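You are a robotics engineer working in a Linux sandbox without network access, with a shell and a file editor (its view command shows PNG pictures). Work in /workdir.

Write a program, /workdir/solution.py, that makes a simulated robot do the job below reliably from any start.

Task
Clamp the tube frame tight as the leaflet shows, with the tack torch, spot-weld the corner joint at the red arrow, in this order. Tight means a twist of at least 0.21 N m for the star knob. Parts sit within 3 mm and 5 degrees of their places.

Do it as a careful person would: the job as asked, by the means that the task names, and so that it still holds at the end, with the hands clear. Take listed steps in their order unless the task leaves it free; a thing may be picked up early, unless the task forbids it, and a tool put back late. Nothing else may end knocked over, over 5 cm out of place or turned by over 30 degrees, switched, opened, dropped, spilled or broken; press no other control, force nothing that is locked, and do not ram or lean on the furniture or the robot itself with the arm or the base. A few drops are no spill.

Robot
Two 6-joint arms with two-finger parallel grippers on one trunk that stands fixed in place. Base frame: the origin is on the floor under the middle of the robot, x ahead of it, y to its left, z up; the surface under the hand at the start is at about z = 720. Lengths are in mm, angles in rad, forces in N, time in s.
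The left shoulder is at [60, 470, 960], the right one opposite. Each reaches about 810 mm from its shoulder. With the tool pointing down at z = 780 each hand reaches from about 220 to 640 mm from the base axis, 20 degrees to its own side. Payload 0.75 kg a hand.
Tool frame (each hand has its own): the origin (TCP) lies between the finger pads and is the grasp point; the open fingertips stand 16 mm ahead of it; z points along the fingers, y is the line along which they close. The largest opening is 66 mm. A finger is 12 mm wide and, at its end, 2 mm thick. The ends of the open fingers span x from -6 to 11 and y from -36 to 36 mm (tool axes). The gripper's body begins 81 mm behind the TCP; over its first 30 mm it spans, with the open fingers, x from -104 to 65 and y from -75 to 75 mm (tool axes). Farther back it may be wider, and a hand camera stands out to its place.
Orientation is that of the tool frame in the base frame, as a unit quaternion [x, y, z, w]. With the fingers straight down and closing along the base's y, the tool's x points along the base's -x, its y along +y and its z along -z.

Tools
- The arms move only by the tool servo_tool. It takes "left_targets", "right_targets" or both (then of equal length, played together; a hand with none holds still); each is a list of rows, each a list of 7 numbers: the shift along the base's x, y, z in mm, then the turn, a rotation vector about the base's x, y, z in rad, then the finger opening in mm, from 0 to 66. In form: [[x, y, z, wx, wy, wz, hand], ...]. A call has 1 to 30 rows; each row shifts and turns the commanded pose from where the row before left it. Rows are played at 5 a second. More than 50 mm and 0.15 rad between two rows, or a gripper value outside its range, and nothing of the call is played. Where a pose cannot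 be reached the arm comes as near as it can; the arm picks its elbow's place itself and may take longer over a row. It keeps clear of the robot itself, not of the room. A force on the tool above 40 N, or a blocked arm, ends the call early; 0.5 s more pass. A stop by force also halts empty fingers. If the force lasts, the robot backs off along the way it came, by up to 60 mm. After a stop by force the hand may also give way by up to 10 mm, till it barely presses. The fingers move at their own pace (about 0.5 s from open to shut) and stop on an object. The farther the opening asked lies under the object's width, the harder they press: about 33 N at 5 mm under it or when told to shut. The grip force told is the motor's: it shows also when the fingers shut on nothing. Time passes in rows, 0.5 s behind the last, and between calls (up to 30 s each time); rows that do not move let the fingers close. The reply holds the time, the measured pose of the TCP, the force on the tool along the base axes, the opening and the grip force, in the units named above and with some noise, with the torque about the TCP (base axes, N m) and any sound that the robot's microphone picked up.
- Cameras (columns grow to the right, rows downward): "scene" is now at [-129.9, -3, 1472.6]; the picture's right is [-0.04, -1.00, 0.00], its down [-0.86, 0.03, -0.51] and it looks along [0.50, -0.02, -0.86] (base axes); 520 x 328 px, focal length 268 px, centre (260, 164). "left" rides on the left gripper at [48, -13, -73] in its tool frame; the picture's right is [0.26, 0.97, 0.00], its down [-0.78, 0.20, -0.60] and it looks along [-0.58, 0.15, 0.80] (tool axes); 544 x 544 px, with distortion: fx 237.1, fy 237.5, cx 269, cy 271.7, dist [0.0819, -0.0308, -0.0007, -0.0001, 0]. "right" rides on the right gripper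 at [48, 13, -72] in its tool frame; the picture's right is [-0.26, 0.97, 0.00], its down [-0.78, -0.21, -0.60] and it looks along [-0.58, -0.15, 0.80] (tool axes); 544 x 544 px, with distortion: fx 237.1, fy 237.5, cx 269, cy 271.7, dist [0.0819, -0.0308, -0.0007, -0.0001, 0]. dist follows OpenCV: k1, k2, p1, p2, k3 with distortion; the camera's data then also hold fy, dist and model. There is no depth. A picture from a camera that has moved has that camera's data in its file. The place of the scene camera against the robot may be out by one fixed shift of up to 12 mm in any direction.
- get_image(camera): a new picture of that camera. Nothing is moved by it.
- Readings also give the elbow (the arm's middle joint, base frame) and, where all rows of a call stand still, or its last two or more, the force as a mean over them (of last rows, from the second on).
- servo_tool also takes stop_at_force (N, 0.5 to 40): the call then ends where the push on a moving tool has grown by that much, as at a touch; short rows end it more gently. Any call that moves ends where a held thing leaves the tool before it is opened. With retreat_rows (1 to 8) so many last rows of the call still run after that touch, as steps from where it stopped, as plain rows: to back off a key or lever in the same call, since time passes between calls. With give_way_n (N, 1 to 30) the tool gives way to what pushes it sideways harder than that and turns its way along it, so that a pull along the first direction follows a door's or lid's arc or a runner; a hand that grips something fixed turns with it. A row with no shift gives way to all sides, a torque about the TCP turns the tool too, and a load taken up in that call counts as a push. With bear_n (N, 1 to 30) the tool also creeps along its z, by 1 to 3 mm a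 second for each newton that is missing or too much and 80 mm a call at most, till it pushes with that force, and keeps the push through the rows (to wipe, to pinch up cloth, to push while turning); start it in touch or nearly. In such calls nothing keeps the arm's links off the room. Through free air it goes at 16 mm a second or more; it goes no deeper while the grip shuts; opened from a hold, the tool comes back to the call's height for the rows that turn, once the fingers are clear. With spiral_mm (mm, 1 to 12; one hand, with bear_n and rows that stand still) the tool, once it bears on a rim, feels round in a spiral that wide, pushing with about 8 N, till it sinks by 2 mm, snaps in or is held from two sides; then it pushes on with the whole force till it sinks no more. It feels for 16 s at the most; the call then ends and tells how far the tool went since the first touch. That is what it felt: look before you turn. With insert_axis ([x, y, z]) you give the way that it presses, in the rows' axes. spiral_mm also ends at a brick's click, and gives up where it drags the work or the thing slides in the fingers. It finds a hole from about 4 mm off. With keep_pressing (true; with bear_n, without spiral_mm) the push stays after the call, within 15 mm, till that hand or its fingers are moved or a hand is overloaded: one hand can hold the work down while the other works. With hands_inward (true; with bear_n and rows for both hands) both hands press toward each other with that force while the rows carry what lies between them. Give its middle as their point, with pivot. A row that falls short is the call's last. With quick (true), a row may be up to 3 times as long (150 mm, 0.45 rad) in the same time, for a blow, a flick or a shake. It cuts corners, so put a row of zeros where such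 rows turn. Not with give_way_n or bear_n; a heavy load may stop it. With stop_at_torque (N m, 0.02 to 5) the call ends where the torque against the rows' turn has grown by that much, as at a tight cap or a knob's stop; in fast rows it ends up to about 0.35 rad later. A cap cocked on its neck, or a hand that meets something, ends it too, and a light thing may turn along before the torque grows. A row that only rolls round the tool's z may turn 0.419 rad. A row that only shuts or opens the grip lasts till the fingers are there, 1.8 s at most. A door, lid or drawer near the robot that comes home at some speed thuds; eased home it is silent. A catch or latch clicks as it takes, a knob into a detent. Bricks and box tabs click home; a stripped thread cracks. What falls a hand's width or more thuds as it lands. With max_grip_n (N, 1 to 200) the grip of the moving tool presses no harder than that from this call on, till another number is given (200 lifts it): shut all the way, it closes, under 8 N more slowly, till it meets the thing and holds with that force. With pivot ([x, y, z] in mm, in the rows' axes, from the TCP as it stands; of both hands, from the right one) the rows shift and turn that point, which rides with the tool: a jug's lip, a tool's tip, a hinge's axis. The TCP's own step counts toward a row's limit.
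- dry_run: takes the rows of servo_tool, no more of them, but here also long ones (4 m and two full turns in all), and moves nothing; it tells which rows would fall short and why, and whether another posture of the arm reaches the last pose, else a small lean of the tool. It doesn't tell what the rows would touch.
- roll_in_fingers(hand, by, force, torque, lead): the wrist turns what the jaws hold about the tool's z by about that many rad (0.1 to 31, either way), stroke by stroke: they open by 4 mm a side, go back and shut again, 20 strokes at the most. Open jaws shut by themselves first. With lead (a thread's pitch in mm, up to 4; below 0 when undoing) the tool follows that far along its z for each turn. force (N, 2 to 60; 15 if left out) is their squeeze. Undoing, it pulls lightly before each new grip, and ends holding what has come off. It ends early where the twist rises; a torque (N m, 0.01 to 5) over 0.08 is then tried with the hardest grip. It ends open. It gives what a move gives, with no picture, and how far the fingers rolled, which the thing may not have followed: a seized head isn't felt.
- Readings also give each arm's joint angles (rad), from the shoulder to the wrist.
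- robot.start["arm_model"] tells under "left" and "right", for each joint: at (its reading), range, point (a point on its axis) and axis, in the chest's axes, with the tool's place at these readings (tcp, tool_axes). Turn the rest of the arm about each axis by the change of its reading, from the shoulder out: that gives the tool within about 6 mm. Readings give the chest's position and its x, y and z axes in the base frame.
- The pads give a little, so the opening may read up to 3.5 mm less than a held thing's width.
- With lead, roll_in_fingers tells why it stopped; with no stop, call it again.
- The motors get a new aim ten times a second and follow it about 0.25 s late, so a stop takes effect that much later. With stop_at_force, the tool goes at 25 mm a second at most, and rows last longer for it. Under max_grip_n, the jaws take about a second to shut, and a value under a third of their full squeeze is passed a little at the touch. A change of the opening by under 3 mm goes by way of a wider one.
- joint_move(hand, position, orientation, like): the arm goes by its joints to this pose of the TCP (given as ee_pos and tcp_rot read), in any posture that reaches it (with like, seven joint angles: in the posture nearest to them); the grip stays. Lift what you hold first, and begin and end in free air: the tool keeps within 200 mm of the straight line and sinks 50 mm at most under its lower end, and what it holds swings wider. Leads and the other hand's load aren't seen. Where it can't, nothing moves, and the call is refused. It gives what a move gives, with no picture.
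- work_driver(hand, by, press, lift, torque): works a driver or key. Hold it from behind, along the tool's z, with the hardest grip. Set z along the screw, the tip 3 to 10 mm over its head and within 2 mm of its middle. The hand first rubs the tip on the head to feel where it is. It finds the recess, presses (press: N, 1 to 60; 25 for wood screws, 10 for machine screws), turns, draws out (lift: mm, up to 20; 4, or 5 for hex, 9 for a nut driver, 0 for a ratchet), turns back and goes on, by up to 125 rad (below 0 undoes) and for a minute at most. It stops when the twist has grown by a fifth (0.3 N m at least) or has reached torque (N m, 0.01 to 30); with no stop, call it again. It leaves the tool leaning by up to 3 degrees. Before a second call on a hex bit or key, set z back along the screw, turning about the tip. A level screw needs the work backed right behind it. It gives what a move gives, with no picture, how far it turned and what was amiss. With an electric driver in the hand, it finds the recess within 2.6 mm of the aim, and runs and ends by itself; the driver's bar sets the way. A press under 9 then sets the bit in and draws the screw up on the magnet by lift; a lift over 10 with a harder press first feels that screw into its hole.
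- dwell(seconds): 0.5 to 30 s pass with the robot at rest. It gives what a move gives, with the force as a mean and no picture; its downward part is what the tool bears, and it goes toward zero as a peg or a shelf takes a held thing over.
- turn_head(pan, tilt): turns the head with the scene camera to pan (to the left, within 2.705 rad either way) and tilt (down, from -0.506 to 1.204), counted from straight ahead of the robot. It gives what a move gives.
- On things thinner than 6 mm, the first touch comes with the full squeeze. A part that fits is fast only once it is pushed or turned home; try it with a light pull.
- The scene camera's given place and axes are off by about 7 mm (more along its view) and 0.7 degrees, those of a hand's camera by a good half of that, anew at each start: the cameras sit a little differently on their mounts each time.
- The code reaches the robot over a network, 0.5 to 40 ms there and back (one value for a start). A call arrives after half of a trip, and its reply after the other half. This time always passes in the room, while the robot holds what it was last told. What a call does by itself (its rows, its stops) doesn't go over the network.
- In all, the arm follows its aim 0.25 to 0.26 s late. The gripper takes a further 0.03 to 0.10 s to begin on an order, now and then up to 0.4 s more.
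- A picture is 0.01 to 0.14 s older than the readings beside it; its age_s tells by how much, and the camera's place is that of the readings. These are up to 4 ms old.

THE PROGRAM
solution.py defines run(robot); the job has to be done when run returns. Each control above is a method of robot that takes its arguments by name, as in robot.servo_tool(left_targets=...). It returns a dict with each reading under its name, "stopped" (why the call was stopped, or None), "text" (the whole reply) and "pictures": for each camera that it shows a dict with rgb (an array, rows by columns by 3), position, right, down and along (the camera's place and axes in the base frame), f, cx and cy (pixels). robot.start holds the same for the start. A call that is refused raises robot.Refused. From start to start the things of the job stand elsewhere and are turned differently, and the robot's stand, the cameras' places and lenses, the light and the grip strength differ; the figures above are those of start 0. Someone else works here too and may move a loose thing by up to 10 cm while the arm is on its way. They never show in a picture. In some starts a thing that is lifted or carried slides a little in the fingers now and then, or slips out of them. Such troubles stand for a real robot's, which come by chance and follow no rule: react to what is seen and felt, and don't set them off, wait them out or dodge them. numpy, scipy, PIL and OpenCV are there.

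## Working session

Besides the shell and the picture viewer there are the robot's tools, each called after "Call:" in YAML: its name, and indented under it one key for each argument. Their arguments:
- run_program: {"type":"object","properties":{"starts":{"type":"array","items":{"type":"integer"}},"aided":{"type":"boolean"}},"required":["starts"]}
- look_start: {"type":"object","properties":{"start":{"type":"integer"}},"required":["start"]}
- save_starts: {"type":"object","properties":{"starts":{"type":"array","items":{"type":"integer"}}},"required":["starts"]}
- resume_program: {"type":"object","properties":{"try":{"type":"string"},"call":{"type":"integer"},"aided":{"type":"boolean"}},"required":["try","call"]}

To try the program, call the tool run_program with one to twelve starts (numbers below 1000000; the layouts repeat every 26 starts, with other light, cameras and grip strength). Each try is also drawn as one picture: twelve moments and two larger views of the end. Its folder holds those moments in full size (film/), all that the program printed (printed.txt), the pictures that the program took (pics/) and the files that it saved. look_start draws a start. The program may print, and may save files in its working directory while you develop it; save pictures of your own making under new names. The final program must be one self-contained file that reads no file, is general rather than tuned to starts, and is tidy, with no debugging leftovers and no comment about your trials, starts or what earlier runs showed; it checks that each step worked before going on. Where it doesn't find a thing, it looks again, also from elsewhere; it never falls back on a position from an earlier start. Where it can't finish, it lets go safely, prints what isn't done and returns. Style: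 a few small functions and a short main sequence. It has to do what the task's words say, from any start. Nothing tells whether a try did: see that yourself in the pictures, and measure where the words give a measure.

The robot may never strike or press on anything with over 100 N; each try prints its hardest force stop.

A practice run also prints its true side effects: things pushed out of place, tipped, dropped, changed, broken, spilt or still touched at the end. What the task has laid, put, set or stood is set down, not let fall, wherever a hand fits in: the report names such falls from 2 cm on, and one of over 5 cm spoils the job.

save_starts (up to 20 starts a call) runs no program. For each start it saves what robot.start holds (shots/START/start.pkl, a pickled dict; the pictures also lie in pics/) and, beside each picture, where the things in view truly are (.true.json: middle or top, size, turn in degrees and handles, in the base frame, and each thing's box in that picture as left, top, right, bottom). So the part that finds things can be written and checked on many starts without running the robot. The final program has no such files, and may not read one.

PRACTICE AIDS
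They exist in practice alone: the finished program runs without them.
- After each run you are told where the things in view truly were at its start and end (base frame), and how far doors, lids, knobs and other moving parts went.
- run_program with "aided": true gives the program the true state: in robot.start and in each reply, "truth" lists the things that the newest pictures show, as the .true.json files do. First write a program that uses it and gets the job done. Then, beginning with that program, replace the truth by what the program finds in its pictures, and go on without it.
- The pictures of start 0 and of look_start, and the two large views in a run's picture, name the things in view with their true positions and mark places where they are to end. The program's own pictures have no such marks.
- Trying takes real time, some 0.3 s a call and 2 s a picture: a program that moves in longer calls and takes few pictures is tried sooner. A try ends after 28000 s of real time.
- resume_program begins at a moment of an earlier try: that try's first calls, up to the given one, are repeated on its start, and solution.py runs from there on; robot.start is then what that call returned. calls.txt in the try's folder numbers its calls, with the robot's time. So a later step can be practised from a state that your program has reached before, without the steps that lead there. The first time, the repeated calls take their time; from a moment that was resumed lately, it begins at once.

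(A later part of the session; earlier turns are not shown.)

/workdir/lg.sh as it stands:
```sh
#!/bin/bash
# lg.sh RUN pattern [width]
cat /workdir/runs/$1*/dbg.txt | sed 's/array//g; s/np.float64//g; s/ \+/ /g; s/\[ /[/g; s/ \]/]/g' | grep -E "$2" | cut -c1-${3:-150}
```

Call:
run_program:
  starts: [105,106,107,108,109,110,112,114,115,116,118,120]
  aided: true

```text
start 105: the program ran to its end; ended at 1559 s after 862 calls; force stops 0; side effects: none; picture: runs/056_start105/film.png
truly, at the start (base frame, mm): long tube middle [450.0, 229.0, 730.0], turned 2.0 degrees; long tube middle [428.0, 274.0, 730.0], turned 0.0 degrees; cross tube middle [337.0, 326.0, 730.0], turned 4.0 degrees; cross tube middle [610.0, 323.0, 730.0], turned -7.0 degrees; cross tube middle [348.0, 381.0, 730.0], turned 6.0 degrees; cross tube middle [535.0, 375.0, 730.0], turned 0.0 degrees; short tube middle [325.0, -265.0, 730.0], turned -20.0 degrees; short tube middle [334.0, -401.0, 730.0], turned 177.0 degrees; short tube middle [427.0, -265.0, 730.0], turned -13.0 degrees; short tube middle [336.0, -335.0, 730.0], turned 150.0 degrees; short tube middle [623.0, -135.0, 730.0], turned -10.0 degrees; short tube middle [651.0, -263.0, 730.0], turned 109.0 degrees; clamp bar middle [510.0, 449.0, 725.0], turned -7.0 degrees; star knob middle [262.0, -103.0, 730.0], turned -55.0 degrees; star knob middle [343.0, -493.0, 730.0], turned -118.0 degrees; tack torch middle [447.0, -430.0, 800.0], turned 180.0 degrees
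truly, at the end (base frame, mm): long tube middle [325.0, -10.0, 742.0], turned -90.0 degrees; long tube middle [505.0, -10.0, 742.0], turned 90.0 degrees; cross tube middle [416.0, -160.0, 742.0], turned -180.0 degrees; cross tube middle [416.0, -60.0, 742.0], turned 0.0 degrees; cross tube middle [409.0, 268.0, 730.0], turned 0.0 degrees; cross tube middle [416.0, 40.0, 742.0], turned 0.0 degrees; short tube middle [450.0, -111.0, 742.0], turned -90.0 degrees; short tube middle [380.0, -10.0, 742.0], turned -90.0 degrees; short tube middle [380.0, 93.0, 742.0], turned -90.0 degrees; short tube middle [380.0, -111.0, 742.0], turned 90.0 degrees; short tube middle [450.0, 89.0, 742.0], turned 90.0 degrees; short tube middle [450.0, -10.0, 742.0], turned 90.0 degrees; clamp bar middle [415.0, -9.0, 764.0], turned 90.0 degrees; star knob middle [415.0, 90.0, 768.0], turned -100.0 degrees; star knob middle [382.0, -107.0, 762.0], turned -158.0 degrees; tack torch middle [447.0, -430.0, 800.0], turned 180.0 degrees
Looking again: the clamp bar is not in its seat.
The knob is tight at 0.50 N m.
Looking again: the knob is not tight yet.
Looking again: the knob is not tight yet.
Looking again: the knob is not tight yet.
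Looking again: the knob is not tight yet.
Looking again: the knob is not tight yet.
Looking again: the knob is not tight yet.
Looking again: the knob is not tight yet.
Looking again: the knob is not tight yet.
Looking again: the knob is not tight yet.
Looking again: the knob is not tight yet.
Stopped, as too many troubles. Not done: tighten knobs, tack joint
real 1439 s

start 106: the program ran to its end; ended at 1679 s after 866 calls; force stops 0; side effects: none; picture: runs/056_start106/film.png
truly, at the start (base frame, mm): long tube middle [498.0, 259.0, 730.0], turned 0.0 degrees; long tube middle [541.0, 304.0, 730.0], turned 2.0 degrees; cross tube middle [403.0, 360.0, 730.0], turned 0.0 degrees; cross tube middle [637.0, 356.0, 730.0], turned 5.0 degrees; cross tube middle [385.0, 430.0, 730.0], turned 8.0 degrees; cross tube middle [612.0, 412.0, 730.0], turned 0.0 degrees; short tube middle [347.0, -237.0, 730.0], turned -137.0 degrees; short tube middle [396.0, -395.0, 730.0], turned 87.0 degrees; short tube middle [471.0, -174.0, 730.0], turned 9.0 degrees; short tube middle [447.0, -265.0, 730.0], turned 6.0 degrees; short tube middle [671.0, -113.0, 730.0], turned 16.0 degrees; short tube middle [699.0, -190.0, 730.0], turned -18.0 degrees; clamp bar middle [488.0, 536.0, 725.0], turned 162.0 degrees; star knob middle [660.0, -257.0, 730.0], turned 4.0 degrees; star knob middle [604.0, -288.0, 730.0], turned 144.0 degrees; tack torch middle [497.0, -380.0, 800.0], turned 180.0 degrees
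truly, at the end (base frame, mm): long tube middle [375.0, 40.0, 742.0], turned -90.0 degrees; long tube middle [555.0, 40.0, 742.0], turned -90.0 degrees; cross tube middle [464.0, -110.0, 742.0], turned -180.0 degrees; cross tube middle [465.0, 190.0, 742.0], turned -180.0 degrees; cross tube middle [465.0, -10.0, 742.0], turned 180.0 degrees; cross tube middle [464.0, 90.0, 742.0], turned 0.0 degrees; short tube middle [430.0, -61.0, 742.0], turned 90.0 degrees; short tube middle [430.0, 39.0, 742.0], turned -90.0 degrees; short tube middle [430.0, 141.0, 742.0], turned -90.0 degrees; short tube middle [500.0, -61.0, 742.0], turned -90.0 degrees; short tube middle [500.0, 141.0, 742.0], turned -90.0 degrees; short tube middle [500.0, 39.0, 742.0], turned 90.0 degrees; clamp bar middle [465.0, 41.0, 757.0], turned -90.0 degrees; star knob middle [465.0, 140.0, 772.0], turned 139.0 degrees; star knob middle [465.0, -60.0, 772.0], turned -87.0 degrees; tack torch middle [498.0, -381.0, 800.0], turned -180.0 degrees
The knob is tight at 0.42 N m.
The knob is tight at 0.34 N m.
real 1366 s

start 107: the program ran to its end; ended at 1609 s after 885 calls; force stops 0; side effects: none; picture: runs/056_start107/film.png
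truly, at the start (base frame, mm): long tube middle [440.0, 219.0, 730.0], turned -176.0 degrees; long tube middle [504.0, 281.0, 730.0], turned 3.0 degrees; cross tube middle [396.0, 327.0, 730.0], turned 1.0 degrees; cross tube middle [585.0, 325.0, 730.0], turned 0.0 degrees; cross tube middle [408.0, 395.0, 730.0], turned -11.0 degrees; cross tube middle [621.0, 384.0, 730.0], turned -16.0 degrees; short tube middle [345.0, -224.0, 730.0], turned -9.0 degrees; short tube middle [351.0, -279.0, 730.0], turned 5.0 degrees; short tube middle [478.0, -248.0, 730.0], turned -167.0 degrees; short tube middle [455.0, -306.0, 730.0], turned -4.0 degrees; short tube middle [654.0, -238.0, 730.0], turned 15.0 degrees; short tube middle [608.0, -362.0, 730.0], turned -103.0 degrees; clamp bar middle [517.0, 487.0, 725.0], turned 14.0 degrees; star knob middle [414.0, -394.0, 730.0], turned -14.0 degrees; star knob middle [543.0, -320.0, 730.0], turned 67.0 degrees; tack torch middle [498.0, -430.0, 800.0], turned -180.0 degrees
truly, at the end (base frame, mm): long tube middle [375.0, -10.0, 742.0], turned 90.0 degrees; long tube middle [555.0, -10.0, 742.0], turned -90.0 degrees; cross tube middle [466.0, -160.0, 742.0], turned -180.0 degrees; cross tube middle [466.0, 141.0, 742.0], turned 0.0 degrees; cross tube middle [466.0, -60.0, 742.0], turned 180.0 degrees; cross tube middle [465.0, 41.0, 742.0], turned 0.0 degrees; short tube middle [430.0, 91.0, 742.0], turned -90.0 degrees; short tube middle [430.0, -111.0, 742.0], turned -90.0 degrees; short tube middle [500.0, 90.0, 742.0], turned -90.0 degrees; short tube middle [500.0, -111.0, 742.0], turned -90.0 degrees; short tube middle [500.0, -9.0, 742.0], turned 90.0 degrees; short tube middle [430.0, -9.0, 742.0],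 turned 90.0 degrees; clamp bar middle [464.0, -9.0, 757.0], turned 90.0 degrees; star knob middle [465.0, -110.0, 772.0], turned -106.0 degrees; star knob middle [465.0, 90.0, 772.0], turned 53.0 degrees; tack torch middle [501.0, -431.0, 800.0], turned -180.0 degrees
Looking again: the short tube slipped out.
The knob is tight at 0.32 N m.
The knob is tight at 0.35 N m.
real 1298 s

start 108: the program ran to its end; ended at 1530 s after 814 calls; force stops 0; side effects: none; picture: runs/056_start108/film.png
truly, at the start (base frame, mm): long tube middle [507.0, 211.0, 730.0], turned 177.0 degrees; long tube middle [446.0, 259.0, 730.0], turned -1.0 degrees; cross tube middle [239.0, 291.0, 730.0], turned 92.0 degrees; cross tube middle [507.0, 326.0, 730.0], turned 1.0 degrees; cross tube middle [359.0, 390.0, 730.0], turned 10.0 degrees; cross tube middle [566.0, 403.0, 730.0], turned 6.0 degrees; short tube middle [287.0, -213.0, 730.0], turned 0.0 degrees; short tube middle [394.0, -343.0, 730.0], turned 10.0 degrees; short tube middle [415.0, -225.0, 730.0], turned 24.0 degrees; short tube middle [359.0, -290.0, 730.0], turned 12.0 degrees; short tube middle [658.0, -126.0, 730.0], turned -22.0 degrees; short tube middle [524.0, -323.0, 730.0], turned 73.0 degrees; clamp bar middle [510.0, 515.0, 725.0], turned 16.0 degrees; star knob middle [357.0, -410.0, 730.0], turned 179.0 degrees; tack torch middle [447.0, -430.0, 800.0], turned 180.0 degrees; frame jig middle [415.0, -10.0, 746.0], turned -90.0 degrees
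truly, at the end (base frame, mm): long tube middle [325.0, -10.0, 742.0], turned 90.0 degrees; long tube middle [505.0, -10.0, 742.0], turned 90.0 degrees; cross tube middle [416.0, 140.0, 742.0], turned -180.0 degrees; cross tube middle [415.0, -160.0, 742.0], turned 180.0 degrees; cross tube middle [415.0, -60.0, 742.0], turned -180.0 degrees; cross tube middle [415.0, 40.0, 742.0], turned 0.0 degrees; short tube middle [380.0, 90.0, 742.0], turned 90.0 degrees; short tube middle [380.0, -11.0, 742.0], turned 90.0 degrees; short tube middle [450.0, -111.0, 742.0], turned 90.0 degrees; short tube middle [380.0, -111.0, 742.0], turned 90.0 degrees; short tube middle [450.0, 90.0, 742.0], turned -90.0 degrees; short tube middle [450.0, -9.0, 742.0], turned -90.0 degrees; clamp bar middle [414.0, -9.0, 757.0], turned 90.0 degrees; star knob middle [415.0, 90.0, 772.0], turned 176.0 degrees; star knob middle [415.0, -110.0, 772.0], turned -32.0 degrees; tack torch middle [448.0, -431.0, 800.0], turned 180.0 degrees
The knob is tight at 0.39 N m.
The knob is tight at 0.37 N m.
real 1298 s

start 109: the program ran to its end; ended at 1441 s after 798 calls; force stops 0; side effects: none; picture: runs/056_start109/film.png
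truly, at the start (base frame, mm): long tube middle [535.0, 204.0, 730.0], turned -1.0 degrees; long tube middle [503.0, 251.0, 730.0], turned -1.0 degrees; cross tube middle [399.0, 299.0, 730.0], turned 0.0 degrees; cross tube middle [596.0, 293.0, 730.0], turned -1.0 degrees; cross tube middle [390.0, 346.0, 730.0], turned 2.0 degrees; cross tube middle [595.0, 384.0, 730.0], turned -172.0 degrees; short tube middle [373.0, -240.0, 730.0], turned 17.0 degrees; short tube middle [351.0, -313.0, 730.0], turned -4.0 degrees; short tube middle [477.0, -229.0, 730.0], turned -10.0 degrees; short tube middle [498.0, -299.0, 730.0], turned 6.0 degrees; short tube middle [641.0, -142.0, 730.0], turned -13.0 degrees; short tube middle [575.0, -332.0, 730.0], turned -93.0 degrees; clamp bar middle [469.0, 489.0, 725.0], turned 159.0 degrees; star knob middle [356.0, -400.0, 730.0], turned 38.0 degrees; star knob middle [474.0, -352.0, 730.0], turned 93.0 degrees; tack torch middle [497.0, -430.0, 800.0], turned 180.0 degrees
truly, at the end (base frame, mm): long tube middle [375.0, -10.0, 742.0], turned -90.0 degrees; long tube middle [555.0, -10.0, 742.0], turned -90.0 degrees; cross tube middle [465.0, -160.0, 742.0], turned -180.0 degrees; cross tube middle [465.0, 140.0, 742.0], turned 0.0 degrees; cross tube middle [466.0, -60.0, 742.0], turned -180.0 degrees; cross tube middle [465.0, 40.0, 742.0], turned -180.0 degrees; short tube middle [500.0, -111.0, 742.0], turned -90.0 degrees; short tube middle [430.0, -10.0, 742.0], turned -90.0 degrees; short tube middle [430.0, 90.0, 742.0], turned -90.0 degrees; short tube middle [430.0, -111.0, 742.0], turned -90.0 degrees; short tube middle [500.0, 91.0, 742.0], turned -90.0 degrees; short tube middle [500.0, -10.0, 742.0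], turned 90.0 degrees; clamp bar middle [465.0, -9.0, 757.0], turned -90.0 degrees; star knob middle [465.0, -110.0, 772.0], turned 55.0 degrees; star knob middle [465.0, 90.0, 772.0], turned -87.0 degrees; tack torch middle [499.0, -430.0, 800.0], turned -180.0 degrees
The knob is tight at 0.41 N m.
The knob is tight at 0.44 N m.
real 1271 s

start 110: the program ran to its end; ended at 2728 s after 1195 calls; force stops 4, the hardest at 40 N; side effects: none; picture: runs/056_start110/film.png
truly, at the start (base frame, mm): long tube middle [503.0, 176.0, 730.0], turned 4.0 degrees; long tube middle [492.0, 228.0, 730.0], turned 2.0 degrees; cross tube middle [371.0, 286.0, 730.0], turned 0.0 degrees; cross tube middle [573.0, 275.0, 730.0], turned -2.0 degrees; cross tube middle [401.0, 348.0, 730.0], turned -7.0 degrees; cross tube middle [585.0, 325.0, 730.0], turned 0.0 degrees; short tube middle [316.0, -281.0, 730.0], turned -16.0 degrees; short tube middle [397.0, -375.0, 730.0], turned 18.0 degrees; short tube middle [471.0, -262.0, 730.0], turned -1.0 degrees; short tube middle [493.0, -373.0, 730.0], turned -94.0 degrees; short tube middle [689.0, -179.0, 730.0], turned -2.0 degrees; short tube middle [674.0, -332.0, 730.0], turned -147.0 degrees; clamp bar middle [474.0, 406.0, 725.0], turned 3.0 degrees; star knob middle [355.0, -474.0, 730.0], turned 170.0 degrees; star knob middle [396.0, -277.0, 730.0], turned 164.0 degrees; tack torch middle [497.0, -480.0, 800.0], turned 180.0 degrees
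truly, at the end (base frame, mm): long tube middle [375.0, -60.0, 742.0], turned 90.0 degrees; long tube middle [555.0, -60.0, 742.0], turned -90.0 degrees; cross tube middle [464.0, 90.0, 742.0], turned 0.0 degrees; cross tube middle [465.0, -210.0, 742.0], turned 180.0 degrees; cross tube middle [466.0, -10.0, 742.0], turned -180.0 degrees; cross tube middle [466.0, -110.0, 742.0], turned -180.0 degrees; short tube middle [430.0, -159.0, 742.0], turned 90.0 degrees; short tube middle [430.0, -59.0, 742.0], turned 90.0 degrees; short tube middle [430.0, 41.0, 742.0], turned -90.0 degrees; short tube middle [500.0, -160.0, 742.0], turned 90.0 degrees; short tube middle [500.0, 41.0, 742.0], turned 90.0 degrees; short tube middle [500.0, -60.0, 742.0], turned -90.0 degrees; clamp bar middle [505.0, -65.0, 757.0], turned 90.0 degrees; star knob middle [355.0, -474.0, 730.0], turned 170.0 degrees; star knob middle [396.0, -277.0, 730.0], turned 164.0 degrees; tack torch middle [497.0, -480.0, 800.0], turned 180.0 degrees
Looking again: the short tube is not where it was.
Looking again: the clamp bar is not in its seat.
Looking again: no clamp bar is within reach.
Looking again: no clamp bar is within reach.
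Looking again: no clamp bar is within reach.
Looking again: no clamp bar is within reach.
Looking again: no clamp bar is within reach.
Looking again: no clamp bar is within reach.
Looking again: no clamp bar is within reach.
Looking again: no clamp bar is within reach.
Looking again: no clamp bar is within reach.
Stopped, as too many troubles. Not done: lay bar, tighten knobs, tack joint
real 2634 s

start 112: the program ran to its end; ended at 8 s after 9 calls; force stops 0; side effects: none; picture: runs/056_start112/film.png
truly, at the start (base frame, mm): long tube middle [499.0, 199.0, 730.0], turned 2.0 degrees; long tube middle [415.0, 284.0, 730.0], turned -2.0 degrees; cross tube middle [359.0, 330.0, 730.0], turned 2.0 degrees; cross tube middle [535.0, 325.0, 730.0], turned 0.0 degrees; cross tube middle [332.0, 388.0, 730.0], turned 7.0 degrees; cross tube middle [553.0, 372.0, 730.0], turned -8.0 degrees; short tube middle [260.0, -243.0, 730.0], turned -106.0 degrees; short tube middle [335.0, -386.0, 730.0], turned -87.0 degrees; short tube middle [408.0, -219.0, 730.0], turned 1.0 degrees; short tube middle [447.0, -307.0, 730.0], turned -78.0 degrees; short tube middle [607.0, -154.0, 730.0], turned 4.0 degrees; short tube middle [591.0, -358.0, 730.0], turned 11.0 degrees; clamp bar middle [433.0, 451.0, 725.0], turned 5.0 degrees; star knob middle [346.0, -289.0, 730.0], turned 18.0 degrees; star knob middle [451.0, -510.0, 730.0], turned -155.0 degrees; tack torch middle [448.0, -430.0, 800.0], turned -180.0 degrees
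truly, at the end (base frame, mm): long tube middle [499.0, 199.0, 730.0], turned 2.0 degrees; long tube middle [415.0, 284.0, 730.0], turned -2.0 degrees; cross tube middle [359.0, 330.0, 730.0], turned 2.0 degrees; cross tube middle [535.0, 325.0, 730.0], turned 0.0 degrees; cross tube middle [332.0, 388.0, 730.0], turned 7.0 degrees; cross tube middle [553.0, 372.0, 730.0], turned -8.0 degrees; short tube middle [260.0, -243.0, 730.0], turned -106.0 degrees; short tube middle [335.0, -386.0, 730.0], turned -87.0 degrees; short tube middle [408.0, -219.0, 730.0], turned 1.0 degrees; short tube middle [447.0, -307.0, 730.0], turned -78.0 degrees; short tube middle [607.0, -154.0, 730.0], turned 4.0 degrees; short tube middle [591.0, -358.0, 730.0], turned 11.0 degrees; clamp bar middle [433.0, 451.0, 725.0], turned 5.0 degrees; star knob middle [346.0, -289.0, 730.0], turned 18.0 degrees; star knob middle [451.0, -510.0, 730.0], turned -155.0 degrees; tack torch middle [448.0, -430.0, 800.0], turned -180.0 degrees
Stopped, as the jig with its arrow, the torch and START are not all to be seen. Not done: set up, lay tubes, lay bar, tighten knobs, tack joint
real 9 s

start 114: the program ran to its end; ended at 1522 s after 855 calls; force stops 0; side effects: none; picture: runs/056_start114/film.png
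truly, at the start (base frame, mm): long tube middle [489.0, 234.0, 730.0], turned -2.0 degrees; long tube middle [485.0, 275.0, 730.0], turned 0.0 degrees; cross tube middle [409.0, 315.0, 730.0], turned -2.0 degrees; cross tube middle [585.0, 325.0, 730.0], turned 0.0 degrees; cross tube middle [399.0, 370.0, 730.0], turned 10.0 degrees; cross tube middle [532.0, 428.0, 730.0], turned -3.0 degrees; short tube middle [346.0, -223.0, 730.0], turned 4.0 degrees; short tube middle [344.0, -315.0, 730.0], turned -17.0 degrees; short tube middle [454.0, -220.0, 730.0], turned -8.0 degrees; short tube middle [477.0, -276.0, 730.0], turned -9.0 degrees; short tube middle [590.0, -241.0, 730.0], turned -27.0 degrees; short tube middle [650.0, -373.0, 730.0], turned 66.0 degrees; clamp bar middle [472.0, 516.0, 725.0], turned -167.0 degrees; star knob middle [551.0, -354.0, 730.0], turned -69.0 degrees; star knob middle [306.0, -7.0, 730.0], turned -18.0 degrees; tack torch middle [497.0, -430.0, 800.0], turned 180.0 degrees
truly, at the end (base frame, mm): long tube middle [375.0, -10.0, 742.0], turned -90.0 degrees; long tube middle [555.0, -10.0, 742.0], turned -90.0 degrees; cross tube middle [466.0, -160.0, 742.0], turned -180.0 degrees; cross tube middle [464.0, 140.0, 742.0], turned 0.0 degrees; cross tube middle [464.0, -60.0, 742.0], turned -180.0 degrees; cross tube middle [464.0, 40.0, 742.0], turned 0.0 degrees; short tube middle [430.0, 90.0, 742.0], turned -90.0 degrees; short tube middle [500.0, -10.0, 742.0], turned -90.0 degrees; short tube middle [500.0, 91.0, 742.0], turned 90.0 degrees; short tube middle [430.0, -111.0, 742.0], turned -90.0 degrees; short tube middle [500.0, -111.0, 742.0], turned 90.0 degrees; short tube middle [430.0, -11.0, 742.0], turned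 -90.0 degrees; clamp bar middle [465.0, -10.0, 757.0], turned -90.0 degrees; star knob middle [465.0, -110.0, 772.0], turned -21.0 degrees; star knob middle [465.0, 90.0, 772.0], turned -49.0 degrees; tack torch middle [499.0, -430.0, 800.0], turned -180.0 degrees
Looking again: the short tube is not where it was.
The knob is tight at 0.35 N m.
The knob is tight at 0.36 N m.
real 1290 s

start 115: the program ran to its end; ended at 1507 s after 816 calls; force stops 0; side effects: none; picture: runs/056_start115/film.png
truly, at the start (base frame, mm): long tube middle [515.0, 223.0, 730.0], turned 179.0 degrees; long tube middle [439.0, 288.0, 730.0], turned -1.0 degrees; cross tube middle [329.0, 325.0, 730.0], turned 0.0 degrees; cross tube middle [575.0, 330.0, 730.0], turned -1.0 degrees; cross tube middle [346.0, 384.0, 730.0], turned 4.0 degrees; cross tube middle [594.0, 386.0, 730.0], turned 2.0 degrees; short tube middle [310.0, -250.0, 730.0], turned 135.0 degrees; short tube middle [308.0, -362.0, 730.0], turned -170.0 degrees; short tube middle [416.0, -245.0, 730.0], turned 3.0 degrees; short tube middle [417.0, -305.0, 730.0], turned -10.0 degrees; short tube middle [610.0, -104.0, 730.0], turned -3.0 degrees; short tube middle [586.0, -219.0, 730.0], turned 100.0 degrees; clamp bar middle [470.0, 476.0, 725.0], turned 7.0 degrees; star knob middle [416.0, -377.0, 730.0], turned 30.0 degrees; star knob middle [343.0, -426.0, 730.0], turned 106.0 degrees; tack torch middle [448.0, -430.0, 800.0], turned -180.0 degrees
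truly, at the end (base frame, mm): long tube middle [325.0, -10.0, 742.0], turned 90.0 degrees; long tube middle [505.0, -9.0, 742.0], turned 90.0 degrees; cross tube middle [416.0, -160.0, 742.0], turned -180.0 degrees; cross tube middle [416.0, 141.0, 742.0], turned 0.0 degrees; cross tube middle [415.0, -60.0, 742.0], turned -180.0 degrees; cross tube middle [416.0, 41.0, 742.0], turned -180.0 degrees; short tube middle [380.0, -111.0, 742.0], turned -90.0 degrees; short tube middle [380.0, -10.0, 742.0], turned -90.0 degrees; short tube middle [380.0, 91.0, 742.0], turned -90.0 degrees; short tube middle [450.0, -10.0, 742.0], turned -90.0 degrees; short tube middle [450.0, 91.0, 742.0], turned 90.0 degrees; short tube middle [450.0, -111.0, 742.0], turned 90.0 degrees; clamp bar middle [415.0, -10.0, 757.0], turned 90.0 degrees; star knob middle [415.0, 90.0, 772.0], turned 108.0 degrees; star knob middle [415.0, -110.0, 772.0], turned 148.0 degrees; tack torch middle [449.0, -431.0, 800.0], turned -180.0 degrees
The knob is tight at 0.35 N m.
Looking again: the star knob is not where it was.
The knob is tight at 0.36 N m.
real 1283 s

start 116: the program ran to its end; ended at 1543 s after 828 calls; force stops 0; side effects: none; picture: runs/056_start116/film.png
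truly, at the start (base frame, mm): long tube middle [482.0, 266.0, 730.0], turned 5.0 degrees; long tube middle [513.0, 332.0, 730.0], turned 1.0 degrees; cross tube middle [395.0, 375.0, 730.0], turned 0.0 degrees; cross tube middle [634.0, 382.0, 730.0], turned -3.0 degrees; cross tube middle [391.0, 432.0, 730.0], turned -12.0 degrees; cross tube middle [618.0, 429.0, 730.0], turned -5.0 degrees; short tube middle [308.0, -129.0, 730.0], turned 73.0 degrees; short tube middle [337.0, -250.0, 730.0], turned -109.0 degrees; short tube middle [402.0, -161.0, 730.0], turned 1.0 degrees; short tube middle [430.0, -241.0, 730.0], turned 115.0 degrees; short tube middle [598.0, -169.0, 730.0], turned 3.0 degrees; short tube middle [554.0, -274.0, 730.0], turned -95.0 degrees; clamp bar middle [539.0, 548.0, 725.0], turned -158.0 degrees; star knob middle [502.0, -215.0, 730.0], turned -101.0 degrees; star knob middle [360.0, -329.0, 730.0], turned -1.0 degrees; tack torch middle [497.0, -380.0, 800.0], turned 180.0 degrees
truly, at the end (base frame, mm): long tube middle [375.0, 40.0, 742.0], turned -90.0 degrees; long tube middle [555.0, 40.0, 742.0], turned 90.0 degrees; cross tube middle [465.0, -110.0, 742.0], turned -180.0 degrees; cross tube middle [466.0, -10.0, 742.0], turned 0.0 degrees; cross tube middle [466.0, 190.0, 742.0], turned 0.0 degrees; cross tube middle [464.0, 90.0, 742.0], turned 0.0 degrees; short tube middle [430.0, 140.0, 742.0], turned -90.0 degrees; short tube middle [430.0, 39.0, 742.0], turned 90.0 degrees; short tube middle [500.0, -61.0, 742.0], turned -90.0 degrees; short tube middle [430.0, -61.0, 742.0], turned -90.0 degrees; short tube middle [500.0, 140.0, 742.0], turned -90.0 degrees; short tube middle [500.0, 40.0, 742.0], turned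 90.0 degrees; clamp bar middle [464.0, 41.0, 757.0], turned -90.0 degrees; star knob middle [465.0, 140.0, 772.0], turned -166.0 degrees; star knob middle [465.0, -60.0, 772.0], turned -176.0 degrees; tack torch middle [499.0, -381.0, 800.0], turned 180.0 degrees
Looking again: the short tube slipped out.
The knob is tight at 0.41 N m.
The knob is tight at 0.35 N m.
real 1313 s

start 118: the program ran to its end; ended at 1563 s after 853 calls; force stops 1, the hardest at 40 N; side effects: none; picture: runs/056_start118/film.png
truly, at the start (base frame, mm): long tube middle [459.0, 167.0, 730.0], turned 2.0 degrees; long tube middle [535.0, 218.0, 730.0], turned 1.0 degrees; cross tube middle [401.0, 267.0, 730.0], turned -7.0 degrees; cross tube middle [605.0, 266.0, 730.0], turned 0.0 degrees; cross tube middle [379.0, 323.0, 730.0], turned 0.0 degrees; cross tube middle [584.0, 328.0, 730.0], turned 3.0 degrees; short tube middle [344.0, -269.0, 730.0], turned -5.0 degrees; short tube middle [349.0, -385.0, 730.0], turned -8.0 degrees; short tube middle [503.0, -291.0, 730.0], turned -107.0 degrees; short tube middle [486.0, -410.0, 730.0], turned -161.0 degrees; short tube middle [592.0, -272.0, 730.0], turned 16.0 degrees; short tube middle [661.0, -397.0, 730.0], turned -97.0 degrees; clamp bar middle [468.0, 420.0, 725.0], turned -18.0 degrees; star knob middle [405.0, -514.0, 730.0], turned 106.0 degrees; tack torch middle [497.0, -480.0, 800.0], turned 180.0 degrees; frame jig middle [465.0, -60.0, 746.0], turned -90.0 degrees
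truly, at the end (base frame, mm): long tube middle [375.0, -60.0, 742.0], turned 90.0 degrees; long tube middle [555.0, -60.0, 742.0], turned -90.0 degrees; cross tube middle [466.0, -210.0, 742.0], turned -180.0 degrees; cross tube middle [466.0, 90.0, 742.0], turned 0.0 degrees; cross tube middle [465.0, -110.0, 742.0], turned -180.0 degrees; cross tube middle [465.0, -10.0, 742.0], turned 0.0 degrees; short tube middle [430.0, 41.0, 742.0], turned -90.0 degrees; short tube middle [430.0, -160.0, 742.0], turned 90.0 degrees; short tube middle [500.0, -160.0, 742.0], turned 90.0 degrees; short tube middle [500.0, -59.0, 742.0], turned 90.0 degrees; short tube middle [500.0, 41.0, 742.0], turned 90.0 degrees; short tube middle [430.0, -59.0, 742.0], turned -90.0 degrees; clamp bar middle [465.0, -61.0, 757.0], turned 90.0 degrees; star knob middle [465.0, 40.0, 772.0], turned 17.0 degrees; star knob middle [465.0, -160.0, 772.0], turned -137.0 degrees; tack torch middle [497.0, -481.0, 800.0], turned -180.0 degrees
truly, parts that move: weld start button slides from 0 (shut) to 4 (open) mm: -0 at the start, -0 to -0 on the way, -0 at the end
Looking again: the long tube is not where it was.
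Looking again: the clamp bar slipped out.
Looking again: the clamp bar slipped out.
The knob is tight at 0.35 N m.
The knob is tight at 0.36 N m.
real 1397 s

start 120: the program ran to its end; ended at 1560 s after 855 calls; force stops 1, the hardest at 40 N; side effects: none; picture: runs/056_start120/film.png
truly, at the start (base frame, mm): long tube middle [465.0, 276.0, 730.0], turned 0.0 degrees; long tube middle [417.0, 336.0, 730.0], turned 0.0 degrees; cross tube middle [345.0, 374.0, 730.0], turned -1.0 degrees; cross tube middle [562.0, 406.0, 730.0], turned 3.0 degrees; cross tube middle [362.0, 416.0, 730.0], turned 1.0 degrees; cross tube middle [541.0, 481.0, 730.0], turned -5.0 degrees; short tube middle [281.0, -161.0, 730.0], turned 179.0 degrees; short tube middle [289.0, -230.0, 730.0], turned -91.0 degrees; short tube middle [377.0, -239.0, 730.0], turned 13.0 degrees; short tube middle [329.0, -383.0, 730.0], turned 26.0 degrees; short tube middle [409.0, -184.0, 730.0], turned 11.0 degrees; short tube middle [572.0, -234.0, 730.0], turned -40.0 degrees; clamp bar middle [426.0, 572.0, 725.0], turned 163.0 degrees; star knob middle [315.0, -487.0, 730.0], turned 71.0 degrees; star knob middle [630.0, -162.0, 730.0], turned 101.0 degrees; tack torch middle [447.0, -380.0, 800.0], turned 180.0 degrees
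truly, at the end (base frame, mm): long tube middle [325.0, 40.0, 742.0], turned -90.0 degrees; long tube middle [505.0, 40.0, 742.0], turned 90.0 degrees; cross tube middle [416.0, -110.0, 742.0], turned 180.0 degrees; cross tube middle [415.0, -10.0, 742.0], turned 0.0 degrees; cross tube middle [415.0, 190.0, 742.0], turned 0.0 degrees; cross tube middle [416.0, 90.0, 742.0], turned 0.0 degrees; short tube middle [380.0, 141.0, 742.0], turned 90.0 degrees; short tube middle [380.0, -61.0, 742.0], turned 90.0 degrees; short tube middle [450.0, -61.0, 742.0], turned -90.0 degrees; short tube middle [380.0, 39.0, 742.0], turned -90.0 degrees; short tube middle [450.0, 141.0, 742.0], turned -90.0 degrees; short tube middle [450.0, 41.0, 742.0], turned 90.0 degrees; clamp bar middle [415.0, 41.0, 757.0], turned 90.0 degrees; star knob middle [415.0, -60.0, 772.0], turned -176.0 degrees; star knob middle [415.0, 140.0, 772.0], turned 174.0 degrees; tack torch middle [447.0, -380.0, 800.0], turned 180.0 degrees
The knob is tight at 0.40 N m.
The knob is tight at 0.48 N m.
real 1391 s
```

```bash
cd /workdir; ./lg.sh 056_start105 "." 190 | awk '/LEG cross tube \[0. 150/{f=1} f{print; n++} n>26{exit}'; echo; ./lg.sh 056_start110 "." 190 | awk '/LEG clamp/{f=1} f{print}' | grep -vE "steer|survey" | head -60
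```

```text
[160 278s] LEG cross tube [0. 150.] from [-66. 390. -2.] left s -20.0 lean -10.0 cost [1.96 0.09 1.19] True
[163 286s] refind cross tube [1. 0.96 0.96 0.93 0.93] (162, 161, 16, 16) [-1.35 1.05 -0. -0. -0. -0.07] T-err [-0.68 0.28 -0.] yaw 0.1 tilt 0/0.0
[163 286s] take ((0.1), ([0., 0., 28.]), None)
[165 288s] refind cross tube [0.96 0.92 0.93 0.64 0.9] (162, 155, 16, 11) [0.82 0.28 -0. 0. -0. 0.04] T-err [0.11 0.65 -0.] yaw 0.2 tilt 0/0.0
[168 292s] gripped 19.0 [-2.23 0.21 -0.25] 32.8
[170 293s] watch 0 1.0 (82, 82, 16, 16) [-1.84 0.12 0.34 0.01 -0.73 0.04] T-err [-0.19 0.81 -2.05] yaw 0.4 tilt 0/0.6
[172 297s] watch 0 0.9 (82, 74, 10, 10) [-0.03 -0. 0.02 0. -0.11 -0.] T-err [0.27 0.8 -2.16] yaw -0.0 tilt 1/0.5
[174 298s] watch 0 0.95 (83, 79, 8, 8) [-0.09 -0.01 -0.82 0. 2.41 -0.] T-err [-0.08 0.29 -1.27] yaw 0.5 tilt 0/0.8
[174 298s] steer [-1.96 0.97 -0.14 -2.17 -0.48 -8.15]
[175 300s] steer [-1.56 0.23 -0.91 -1.56 1.05 -1.59]
[176 305s] wiggle [0.34 -0.3 5.3 0.34 -0.45 5.59]
[177 306s] wiggle [0.34 0.28 4.9 0.34 -0.16 5.83]
[178 307s] wiggle [0.04 0.85 2.78 0.03 0.83 4.35]
[179 308s] press [-0.32 0.22 0.45 -0.32 0.72 0.43]
[180 308s] watch 0 0.84 (82, 71, 0, 0) [-0.05 -0. -0.71 0. 1.9 -0.] T-err [0.48 0.58 -1.13] yaw 0.2 tilt 0/0.6
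[180 308s] in? [0.59 0.26 -1.95 0.58 0.84 -0.32]
[187 316s] check 0.84 (270, 259, 0, 0) [0.03 -0.33 -0.06 0.03 -0.03 0.45] T-err [-1. -0.18 0.2] yaw 0.1 tilt 0/0.2
[187 316s] CHECKPOINT 187 t 316.2
[187 316s] LEG cross tube [0. -50.] from [194. 333. -2.] left s -20.0 lean 24.0 cost [7.3 1.65 2.15] True
[189 322s] refind cross tube [0.83 0.81 0.32 0.76 0.29] (162, 126, 24, 6) [-1.68 -0.48 -0. 0. 0. 0.19] T-err [0.96 0.31 -0.] yaw 0.1 tilt 0/0.0
[189 322s] take ((1.6), ([0., 0., 28.]), ([-40., 0., 7.]))
[191 324s] refind cross tube [0.93 0.79 0.49 0.41 -0.06] (158, 139, 8, 0) [-0.17 0.02 0. 0. -0. 0.02] T-err [1.12 0.27 0.] yaw 0.1 tilt 0/0.0
[194 328s] gripped 19.0 [-1.6 0.32 0.16] 32.8
[197 332s] watch 0 0.86 (78, 67, 22, 16) [-1.33 0.18 0.1 -0.01 0.27 0.07] T-err [0.5 0.64 -0.92] yaw 0.1 tilt 0/0.3
[199 337s] watch 0 0.89 (79, 70, 22, 22) [-0.25 -0.01 -0.52 0. 1.7 -0.] T-err [0.59 0.69 -0.44] yaw -0.1 tilt 2/2.5
[201 339s] watch 0 0.9 (79, 71, 14, 13) [-1.36 -0.01 -0.41 0. 1.57 -0.] T-err [-1.04 0.92 -0.88] yaw 0.0 tilt 3/3.3
[201 339s] steer [-2.87 1.97 -8.2 -2.88 1.97 -9.2]

[492 805s] LEG clamp bar [0. 0.] from [9. 466. -7.] left s 0.0 lean -28.0 cost [6.58 0.76 1.98] True
[495 815s] refind clamp bar [0.76 0.86 0.73 0.94 0.7] (321, 321, 66, 36) [0.16 -0.24 -0. 0. -0. -0.02] T-err [0.24 -0.55 -0.] yaw 0.4 tilt 0/0.0
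[495 815s] take ((0.8), ([0., 0., 28.]), None)
[497 817s] refind clamp bar [1. 0.97 0.97 0.94 -0.04] (181, 173, 57, 1) [-0.63 0.23 0. -0. 0. 0.03] T-err [-0.4 -0.36 -0.] yaw 0.4 tilt 0/0.0
[505 825s] gripped 24.6 [-0.56 -0.26 1.75] 32.7
[507 826s] watch 0 1.0 (110, 110, 24, 24) [-0.31 -0.31 -0.09 -0. -0.39 -0.19] T-err [-0.07 -0.98 0.34] yaw -0.0 tilt 0/0.2
[509 833s] watch 0 1.0 (111, 111, 24, 24) [0.19 0. -0.27 -0. -0.15 -0.] T-err [0.4 -0.83 -0.08] yaw -0.2 tilt 1/1.2
[511 834s] watch 0 1.0 (111, 111, 24, 24) [0.16 0. -0.24 -0. -0.13 0.] T-err [0.96 -1.42 -0.75] yaw -0.3 tilt 1/0.7
[515 840s] lowered [-0.82 -0.25 14.42 -0.82 0.24 15.05]
[516 840s] watch 0 1.0 (110, 110, 24, 24) [-0.51 0. 0.08 -0. -0.38 0.06] T-err [0.07 -1.98 -0.15] yaw 0.1 tilt 0/0.4
[516 840s] wiggle [-0.94 -0.49 13.83 -0.95 0.31 15.88]
[517 842s] wiggle [-2.16 -1.64 6.71 -2.16 0.31 5.83]
[518 844s] cut short left stopped in row 4 (left hand): the force on the tool passed its limit at 40 N (the readings are from after the stop); the commanded pose is now the measured one t: 8
[518 844s] wiggle [-1.75 -0.5 9.36 -1.79 0.14 4.22]
[519 846s] cut short left stopped in row 6 (left hand): the force on the tool passed its limit at 40 N (the readings are from after the stop); the commanded pose is now the measured one t: 8
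[519 846s] wiggle [-3.58 -1.64 11.01 -3.58 -1.6 11.21]
[520 848s] wiggle [-3.16 -0.83 9.65 -3.19 -2.34 5.5]
[521 850s] wiggle [-3.3 -1.02 15.52 -3.35 -0.36 9.45]
[522 852s] cut short left stopped in row 7 (left hand): the force on the tool passed its limit at 40 N (the readings are from after the stop); the commanded pose is now the measured one t: 8
[522 852s] wiggle [-3.47 -0.44 14.54 -3.48 -2.53 13.22]
[523 855s] wiggle [-1.85 -0.27 18.79 -1.97 -0.03 10.34]
[524 856s] cut short left stopped in row 7 (left hand): the force on the tool passed its limit at 40 N (the readings are from after the stop); the commanded pose is now the measured one t: 8
[524 856s] wiggle [-3.84 -1.04 13.33 -3.85 -2.03 11.05]
[525 859s] wiggle [-1.5 -1.08 19.74 -1.59 -1.91 12.33]
[526 861s] wiggle [-9. -2.66 23.95 -9.08 -2.69 16.74]
[527 863s] wiggle [-2.5 -10.19 25.94 -2.64 -10.76 16.61]
[529 866s] press [-5.58 -2.12 24.44 -5.68 -1.88 16.56]
[530 866s] press [-5.03 -2.11 23.81 -5.1 -2.29 16.94]
[531 867s] press [-4.96 -2.34 24.02 -5.05 -2.2 16.57]
[540 877s] check 0.0 (110, 110, 24, 24) [0. -0. 0. 0. 0. 0.] T-err [-40. 5. 0.] yaw 0.0 tilt 180/0.0
[540 877s] check 0.03 (377, 10, 0, 0) [-6.69 -4.67 30.01 -6.87 -7.63 19.72] T-err [-33.98 -1.62 24.86] yaw -0.5 tilt 180/2.4
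[540 877s] AGAIN the clamp bar is not in its seat
[618 1095s] AGAIN no clamp bar is within reach
[691 1303s] AGAIN no clamp bar is within reach
[741 1447s] knob? [-27.03 76.98] [185.97 83.98] 7.5071564 T-err [254.97 300.98 0.] yaw 16.0 tilt 0/0.0
[762 1506s] AGAIN no clamp bar is within reach
[833 1700s] AGAIN no clamp bar is within reach
[884 1851s] knob? [-27.03 103.02] [185.97 77.02] 10.217041 T-err [254.97 294.02 0.] yaw 16.0 tilt 0/0.0
[906 1912s] AGAIN no clamp bar is within reach
[977 2097s] AGAIN no clamp bar is within reach
[1033 2260s] knob? [173.32 -20.75] [167.32 66.25] 12.9114685 T-err [236.32 283.25 0.] yaw 16.0 tilt 0/0.0
[1050 2306s] AGAIN no clamp bar is within reach
[1121 2507s] AGAIN no clamp bar is within reach
[1194 2720s] AGAIN no clamp bar is within reach
[1194 2720s] Traceback (most recent call last):
 File "solution.py", line 1863, in job
 steps[0](cell)
 ~~~~~~~~^^^^^^
 File "solution.py", line 1845, in lay_bar
 cell.persist(Cell.bring, "clamp bar", flat(0, 0, 25, np.pi / 2), insert_bar)
 ~~~~~~~~~~~~^^^^^^^^^^^^^^^^^^^^^^^^^^^^^^^^^^^^^^^^^^^^^^^^^^^^^^^^^^^^^^^^
 File "solution.py", line 1497, in persist
 raise Failed("too many troubles")
<run_path>.Failed: too many troubles
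```

```bash
cd /workdir; sed -n 76,215p src/b_vision.py; ls runs/056_start112/pics
```

```text
            rows.append([a + s * along, along, np.cross(along, [0, 0, 1])])
    return np.array(rows)


def rectangle(x0, x1, y0, y1, z):
    return [(x0, y0, z), (x1, y0, z), (x1, y1, z), (x0, y1, z)]


def edge_pixels(pic, view, edges):
    """Pixels and outward pixel normals of edge samples; `view` is their frame seen from the camera."""
    at = pic.pixels(apply(view, edges[:, 0]))
    along = pic.pixels(apply(view, edges[:, 0] + 0.1 * edges[:, 1])) - at
    out = pic.pixels(apply(view, edges[:, 0] + 0.1 * edges[:, 2])) - at
    normal = along[..., ::-1] * [1, -1] / (norm(along, axis=-1, keepdims=True) + 1e-9)
    return at, normal * np.sign((normal * out).sum(-1, keepdims=True))


def find_steps(field, at, normal, reach):
    """Place and height of the field's best rise within `reach` pixels along each normal."""
    offsets = np.arange(-reach - 1, reach + 1.01, 0.25)
    profile = sample(field, at[:, None] + offsets[:, None] * normal[:, None])
    rise, offsets = profile[:, 6:] - profile[:, :-6], offsets[3:-3]
    best = np.argmax((rise * (1 - 0.4 * (offsets / reach) ** 2))[:, 1:-1], 1) + 1
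    near = abs(np.arange(len(offsets)) - best[:, None]) <= 6
    height = (rise * near).max(1)
    weight = np.maximum(rise - 0.6 * height[:, None], 0) * near + 1e-9 * near
    return at + ((weight * offsets).sum(1) / weight.sum(1))[:, None] * normal, height


def solve(errors, x, sigma, scale):
    """Robust least squares with a prior of zero +- sigma; gives the solution and its spread."""
    for _ in range(5):
        error = errors(x)
        slope = np.stack([(errors(x + 0.001 * step) - error) / 0.001 for step in np.diag(sigma)], 1)
        weighted = slope.T / (scale ** 2 + error ** 2) / 4
        spread = inv(weighted @ slope + np.eye(len(x)))
        x = x - sigma * (spread @ (weighted @ error + x / sigma))
    return x, spread * np.outer(sigma, sigma)


def behind(eye, points, boxes):
    """Which points are covered from `eye` by one of the boxes (pose, half size)."""
    covered = np.zeros(len(points), bool)
    for pose, half in boxes:
        start = apply(inv(pose), eye)
        ray = apply(inv(pose), points) - start + 1e-9
        a, b = (-half - start) / ray, (half - start) / ray
        enter, leave = np.minimum(a, b).max(1), np.maximum(a, b).min(1)
        covered |= (enter < leave) & (leave > 0) & (enter < 1 - 2.5 / norm(ray, axis=1))
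    return covered


# ---------------------------------------------------------------- the jig

BLOCK_TOP, BLOCK_WALL, CHAMFER = 7.8, 5.5, 2.3
BLOCKS = [(x0, x1, y - 39.65, y + 39.65)
          for x0, x1 in ((-79.65, -45.35), (-24.65, 24.65), (45.35, 79.65)) for y in (-100, 0, 100)]
BLOCKS += [(*sorted((sx * x0, sx * x1)), *sorted((sy * y0, sy * y1))) for sx in (-1, 1) for sy in (-1, 1)
           for x0, x1, y0, y1 in ((100.35, 113.45, 60.4, 119.6), (60.3, 99.6, 160.35, 173.5))]
BLOCK_CENTRES = np.array([((x0 + x1) / 2, (y0 + y1) / 2, BLOCK_WALL) for x0, x1, y0, y1 in BLOCKS])
BLOCK_AREAS = np.array([(x1 - x0 + 3) * (y1 - y0 + 3) for x0, x1, y0, y1 in BLOCKS])


def block_edges():
    """Samples on the blocks' level edges: point, direction, and the normals of both faces."""
    up, rows = np.array([0, 0, 1.0]), []
    for x0, x1, y0, y1 in BLOCKS:
        for z, inset, faces in ((0, 0, (-9, 0)), (BLOCK_WALL, 0, (0, 1)), (BLOCK_TOP, CHAMFER, (1, 9))):
            for point, along, out in outline(rectangle(x0 + inset, x1 - inset, y0 + inset, y1 - inset, z), 5, 2.5):
                a, b = (np.sign(k) * up if abs(k) > 1 else out + k * up for k in faces)
                rows.append([point, along, a + b, a, b])
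    return np.array(rows)


BLOCK_EDGES = block_edges()


def match_blocks(pic, sigma):
    """Moves the picture's pose so that its blue patches fall on the blocks, if enough of them do."""
    patches = [p for p in blobs(pic.blueness() > 0.12, 12) if pic.shows(p + [[[3, 3]], [[-3, -3]]]).all()]
    shapes = [cv2.minAreaRect(pic.on_plane(p, BLOCK_WALL)[:, :2].astype(np.float32)) for p in patches]
    if len(shapes) < 6:
        return False
    centres, areas = np.array([(*s[0], BLOCK_WALL) for s in shapes]), np.array([np.prod(s[1]) + 1 for s in shapes])
    alike = abs(np.log(areas[:, None] / BLOCK_AREAS)) < 0.75
    pixels = pic.project(centres)

    def pairs(points, limit):
        gaps = np.where(alike, norm(points[:, None] - BLOCK_CENTRES, axis=2), 1e3)
        return gaps.argmin(1), np.maximum(1 - (gaps.min(1) / limit) ** 2, 0)

    guesses = [shift(*BLOCK_CENTRES[j]) @ rz(yaw) @ shift(*-centres[i])
               for i, j in np.argwhere(alike) for yaw in np.arange(-24, 25, 4) * DEG]
    if not guesses:
        return False
    pic.pose = max(guesses, key=lambda guess: pairs(apply(guess, centres), 24)[1].sum()) @ pic.pose
    for limit in (24, 15, 10):
        block, good = pairs(pic.on_plane(pixels, BLOCK_WALL), limit)
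        if (good > 0).sum() < 6:
            return False
        points, targets, start = BLOCK_CENTRES[block[good > 0]], pixels[good > 0], pic.pose
        x, _ = solve(lambda x: (pic.pixels(apply(inv(start @ twist(x)), points)) - targets).ravel(),
                     np.zeros(6), sigma, 1.0)
        pic.pose = start @ twist(x)
    return True


def track_jig(pic, sigma, boxes=(), reaches=(8, 4, 2)):
    """Refines the picture's pose on the blocks' outlines. Gives its spread, or None if they don't fit."""
    start, x, blue = pic.pose, np.zeros(6), pic.blueness()
    if (blue > 0.15).sum() < 100:
        return None
    field = pic.rgb[..., 0] - pic.rgb[..., 2] * np.median((pic.rgb[..., 0] / (pic.rgb[..., 2] + 1))[blue > 0.15])
    eye = start[:3, 3]
    facing = np.einsum("nfk,nk->nf", BLOCK_EDGES[:, 3:], eye - BLOCK_EDGES[:, 0]) > 0
    edges = BLOCK_EDGES[facing[:, 0] != facing[:, 1]]
    blocks = [(shift(*c[:2], 0), np.array([(x1 - x0) / 2 - 1, (y1 - y0) / 2 - 1, BLOCK_WALL + 1]))
              for c, (x0, x1, y0, y1) in zip(BLOCK_CENTRES, BLOCKS)]
    edges = edges[~behind(eye, edges[:, 0], [*((pose, half + 1) for pose, half in boxes), *blocks])]
    for reach in reaches:
        at, normal = edge_pixels(pic, inv(start @ twist(x)), edges)
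        found, height = find_steps(field, at, normal, reach)
        shown = pic.shows(at + 3 * normal) & pic.shows(at - 3 * normal)
        use = shown & (height > 5) & (sample(blue, found - 2 * normal) > 0.1) & (sample(blue, found + 2 * normal) < 0.06)
        if use.sum() < 30:
            return None

        def errors(x):
            return ((pic.pixels(apply(inv(start @ twist(x)), edges[use, 0])) - found[use]) * normal[use]).sum(1)

        x, spread = solve(errors, x, sigma, reach / 6)
    share = (abs(errors(x)) < 0.7).sum() / shown.sum()
    pic.info = (int(shown.sum()), int(use.sum()), round(share, 2), round(float(np.median(abs(errors(x)))), 2))  #DBG
    if share < 0.35:
        return None
    pic.pose = start @ twist(x)
    return spread
000_left.json
000_left.png
000_right.json
000_right.png
000_scene.json
000_scene.png
003_scene.json
003_scene.png
005_scene.json
005_scene.png
007_scene.json
007_scene.png
009_scene.json
009_scene.png
```

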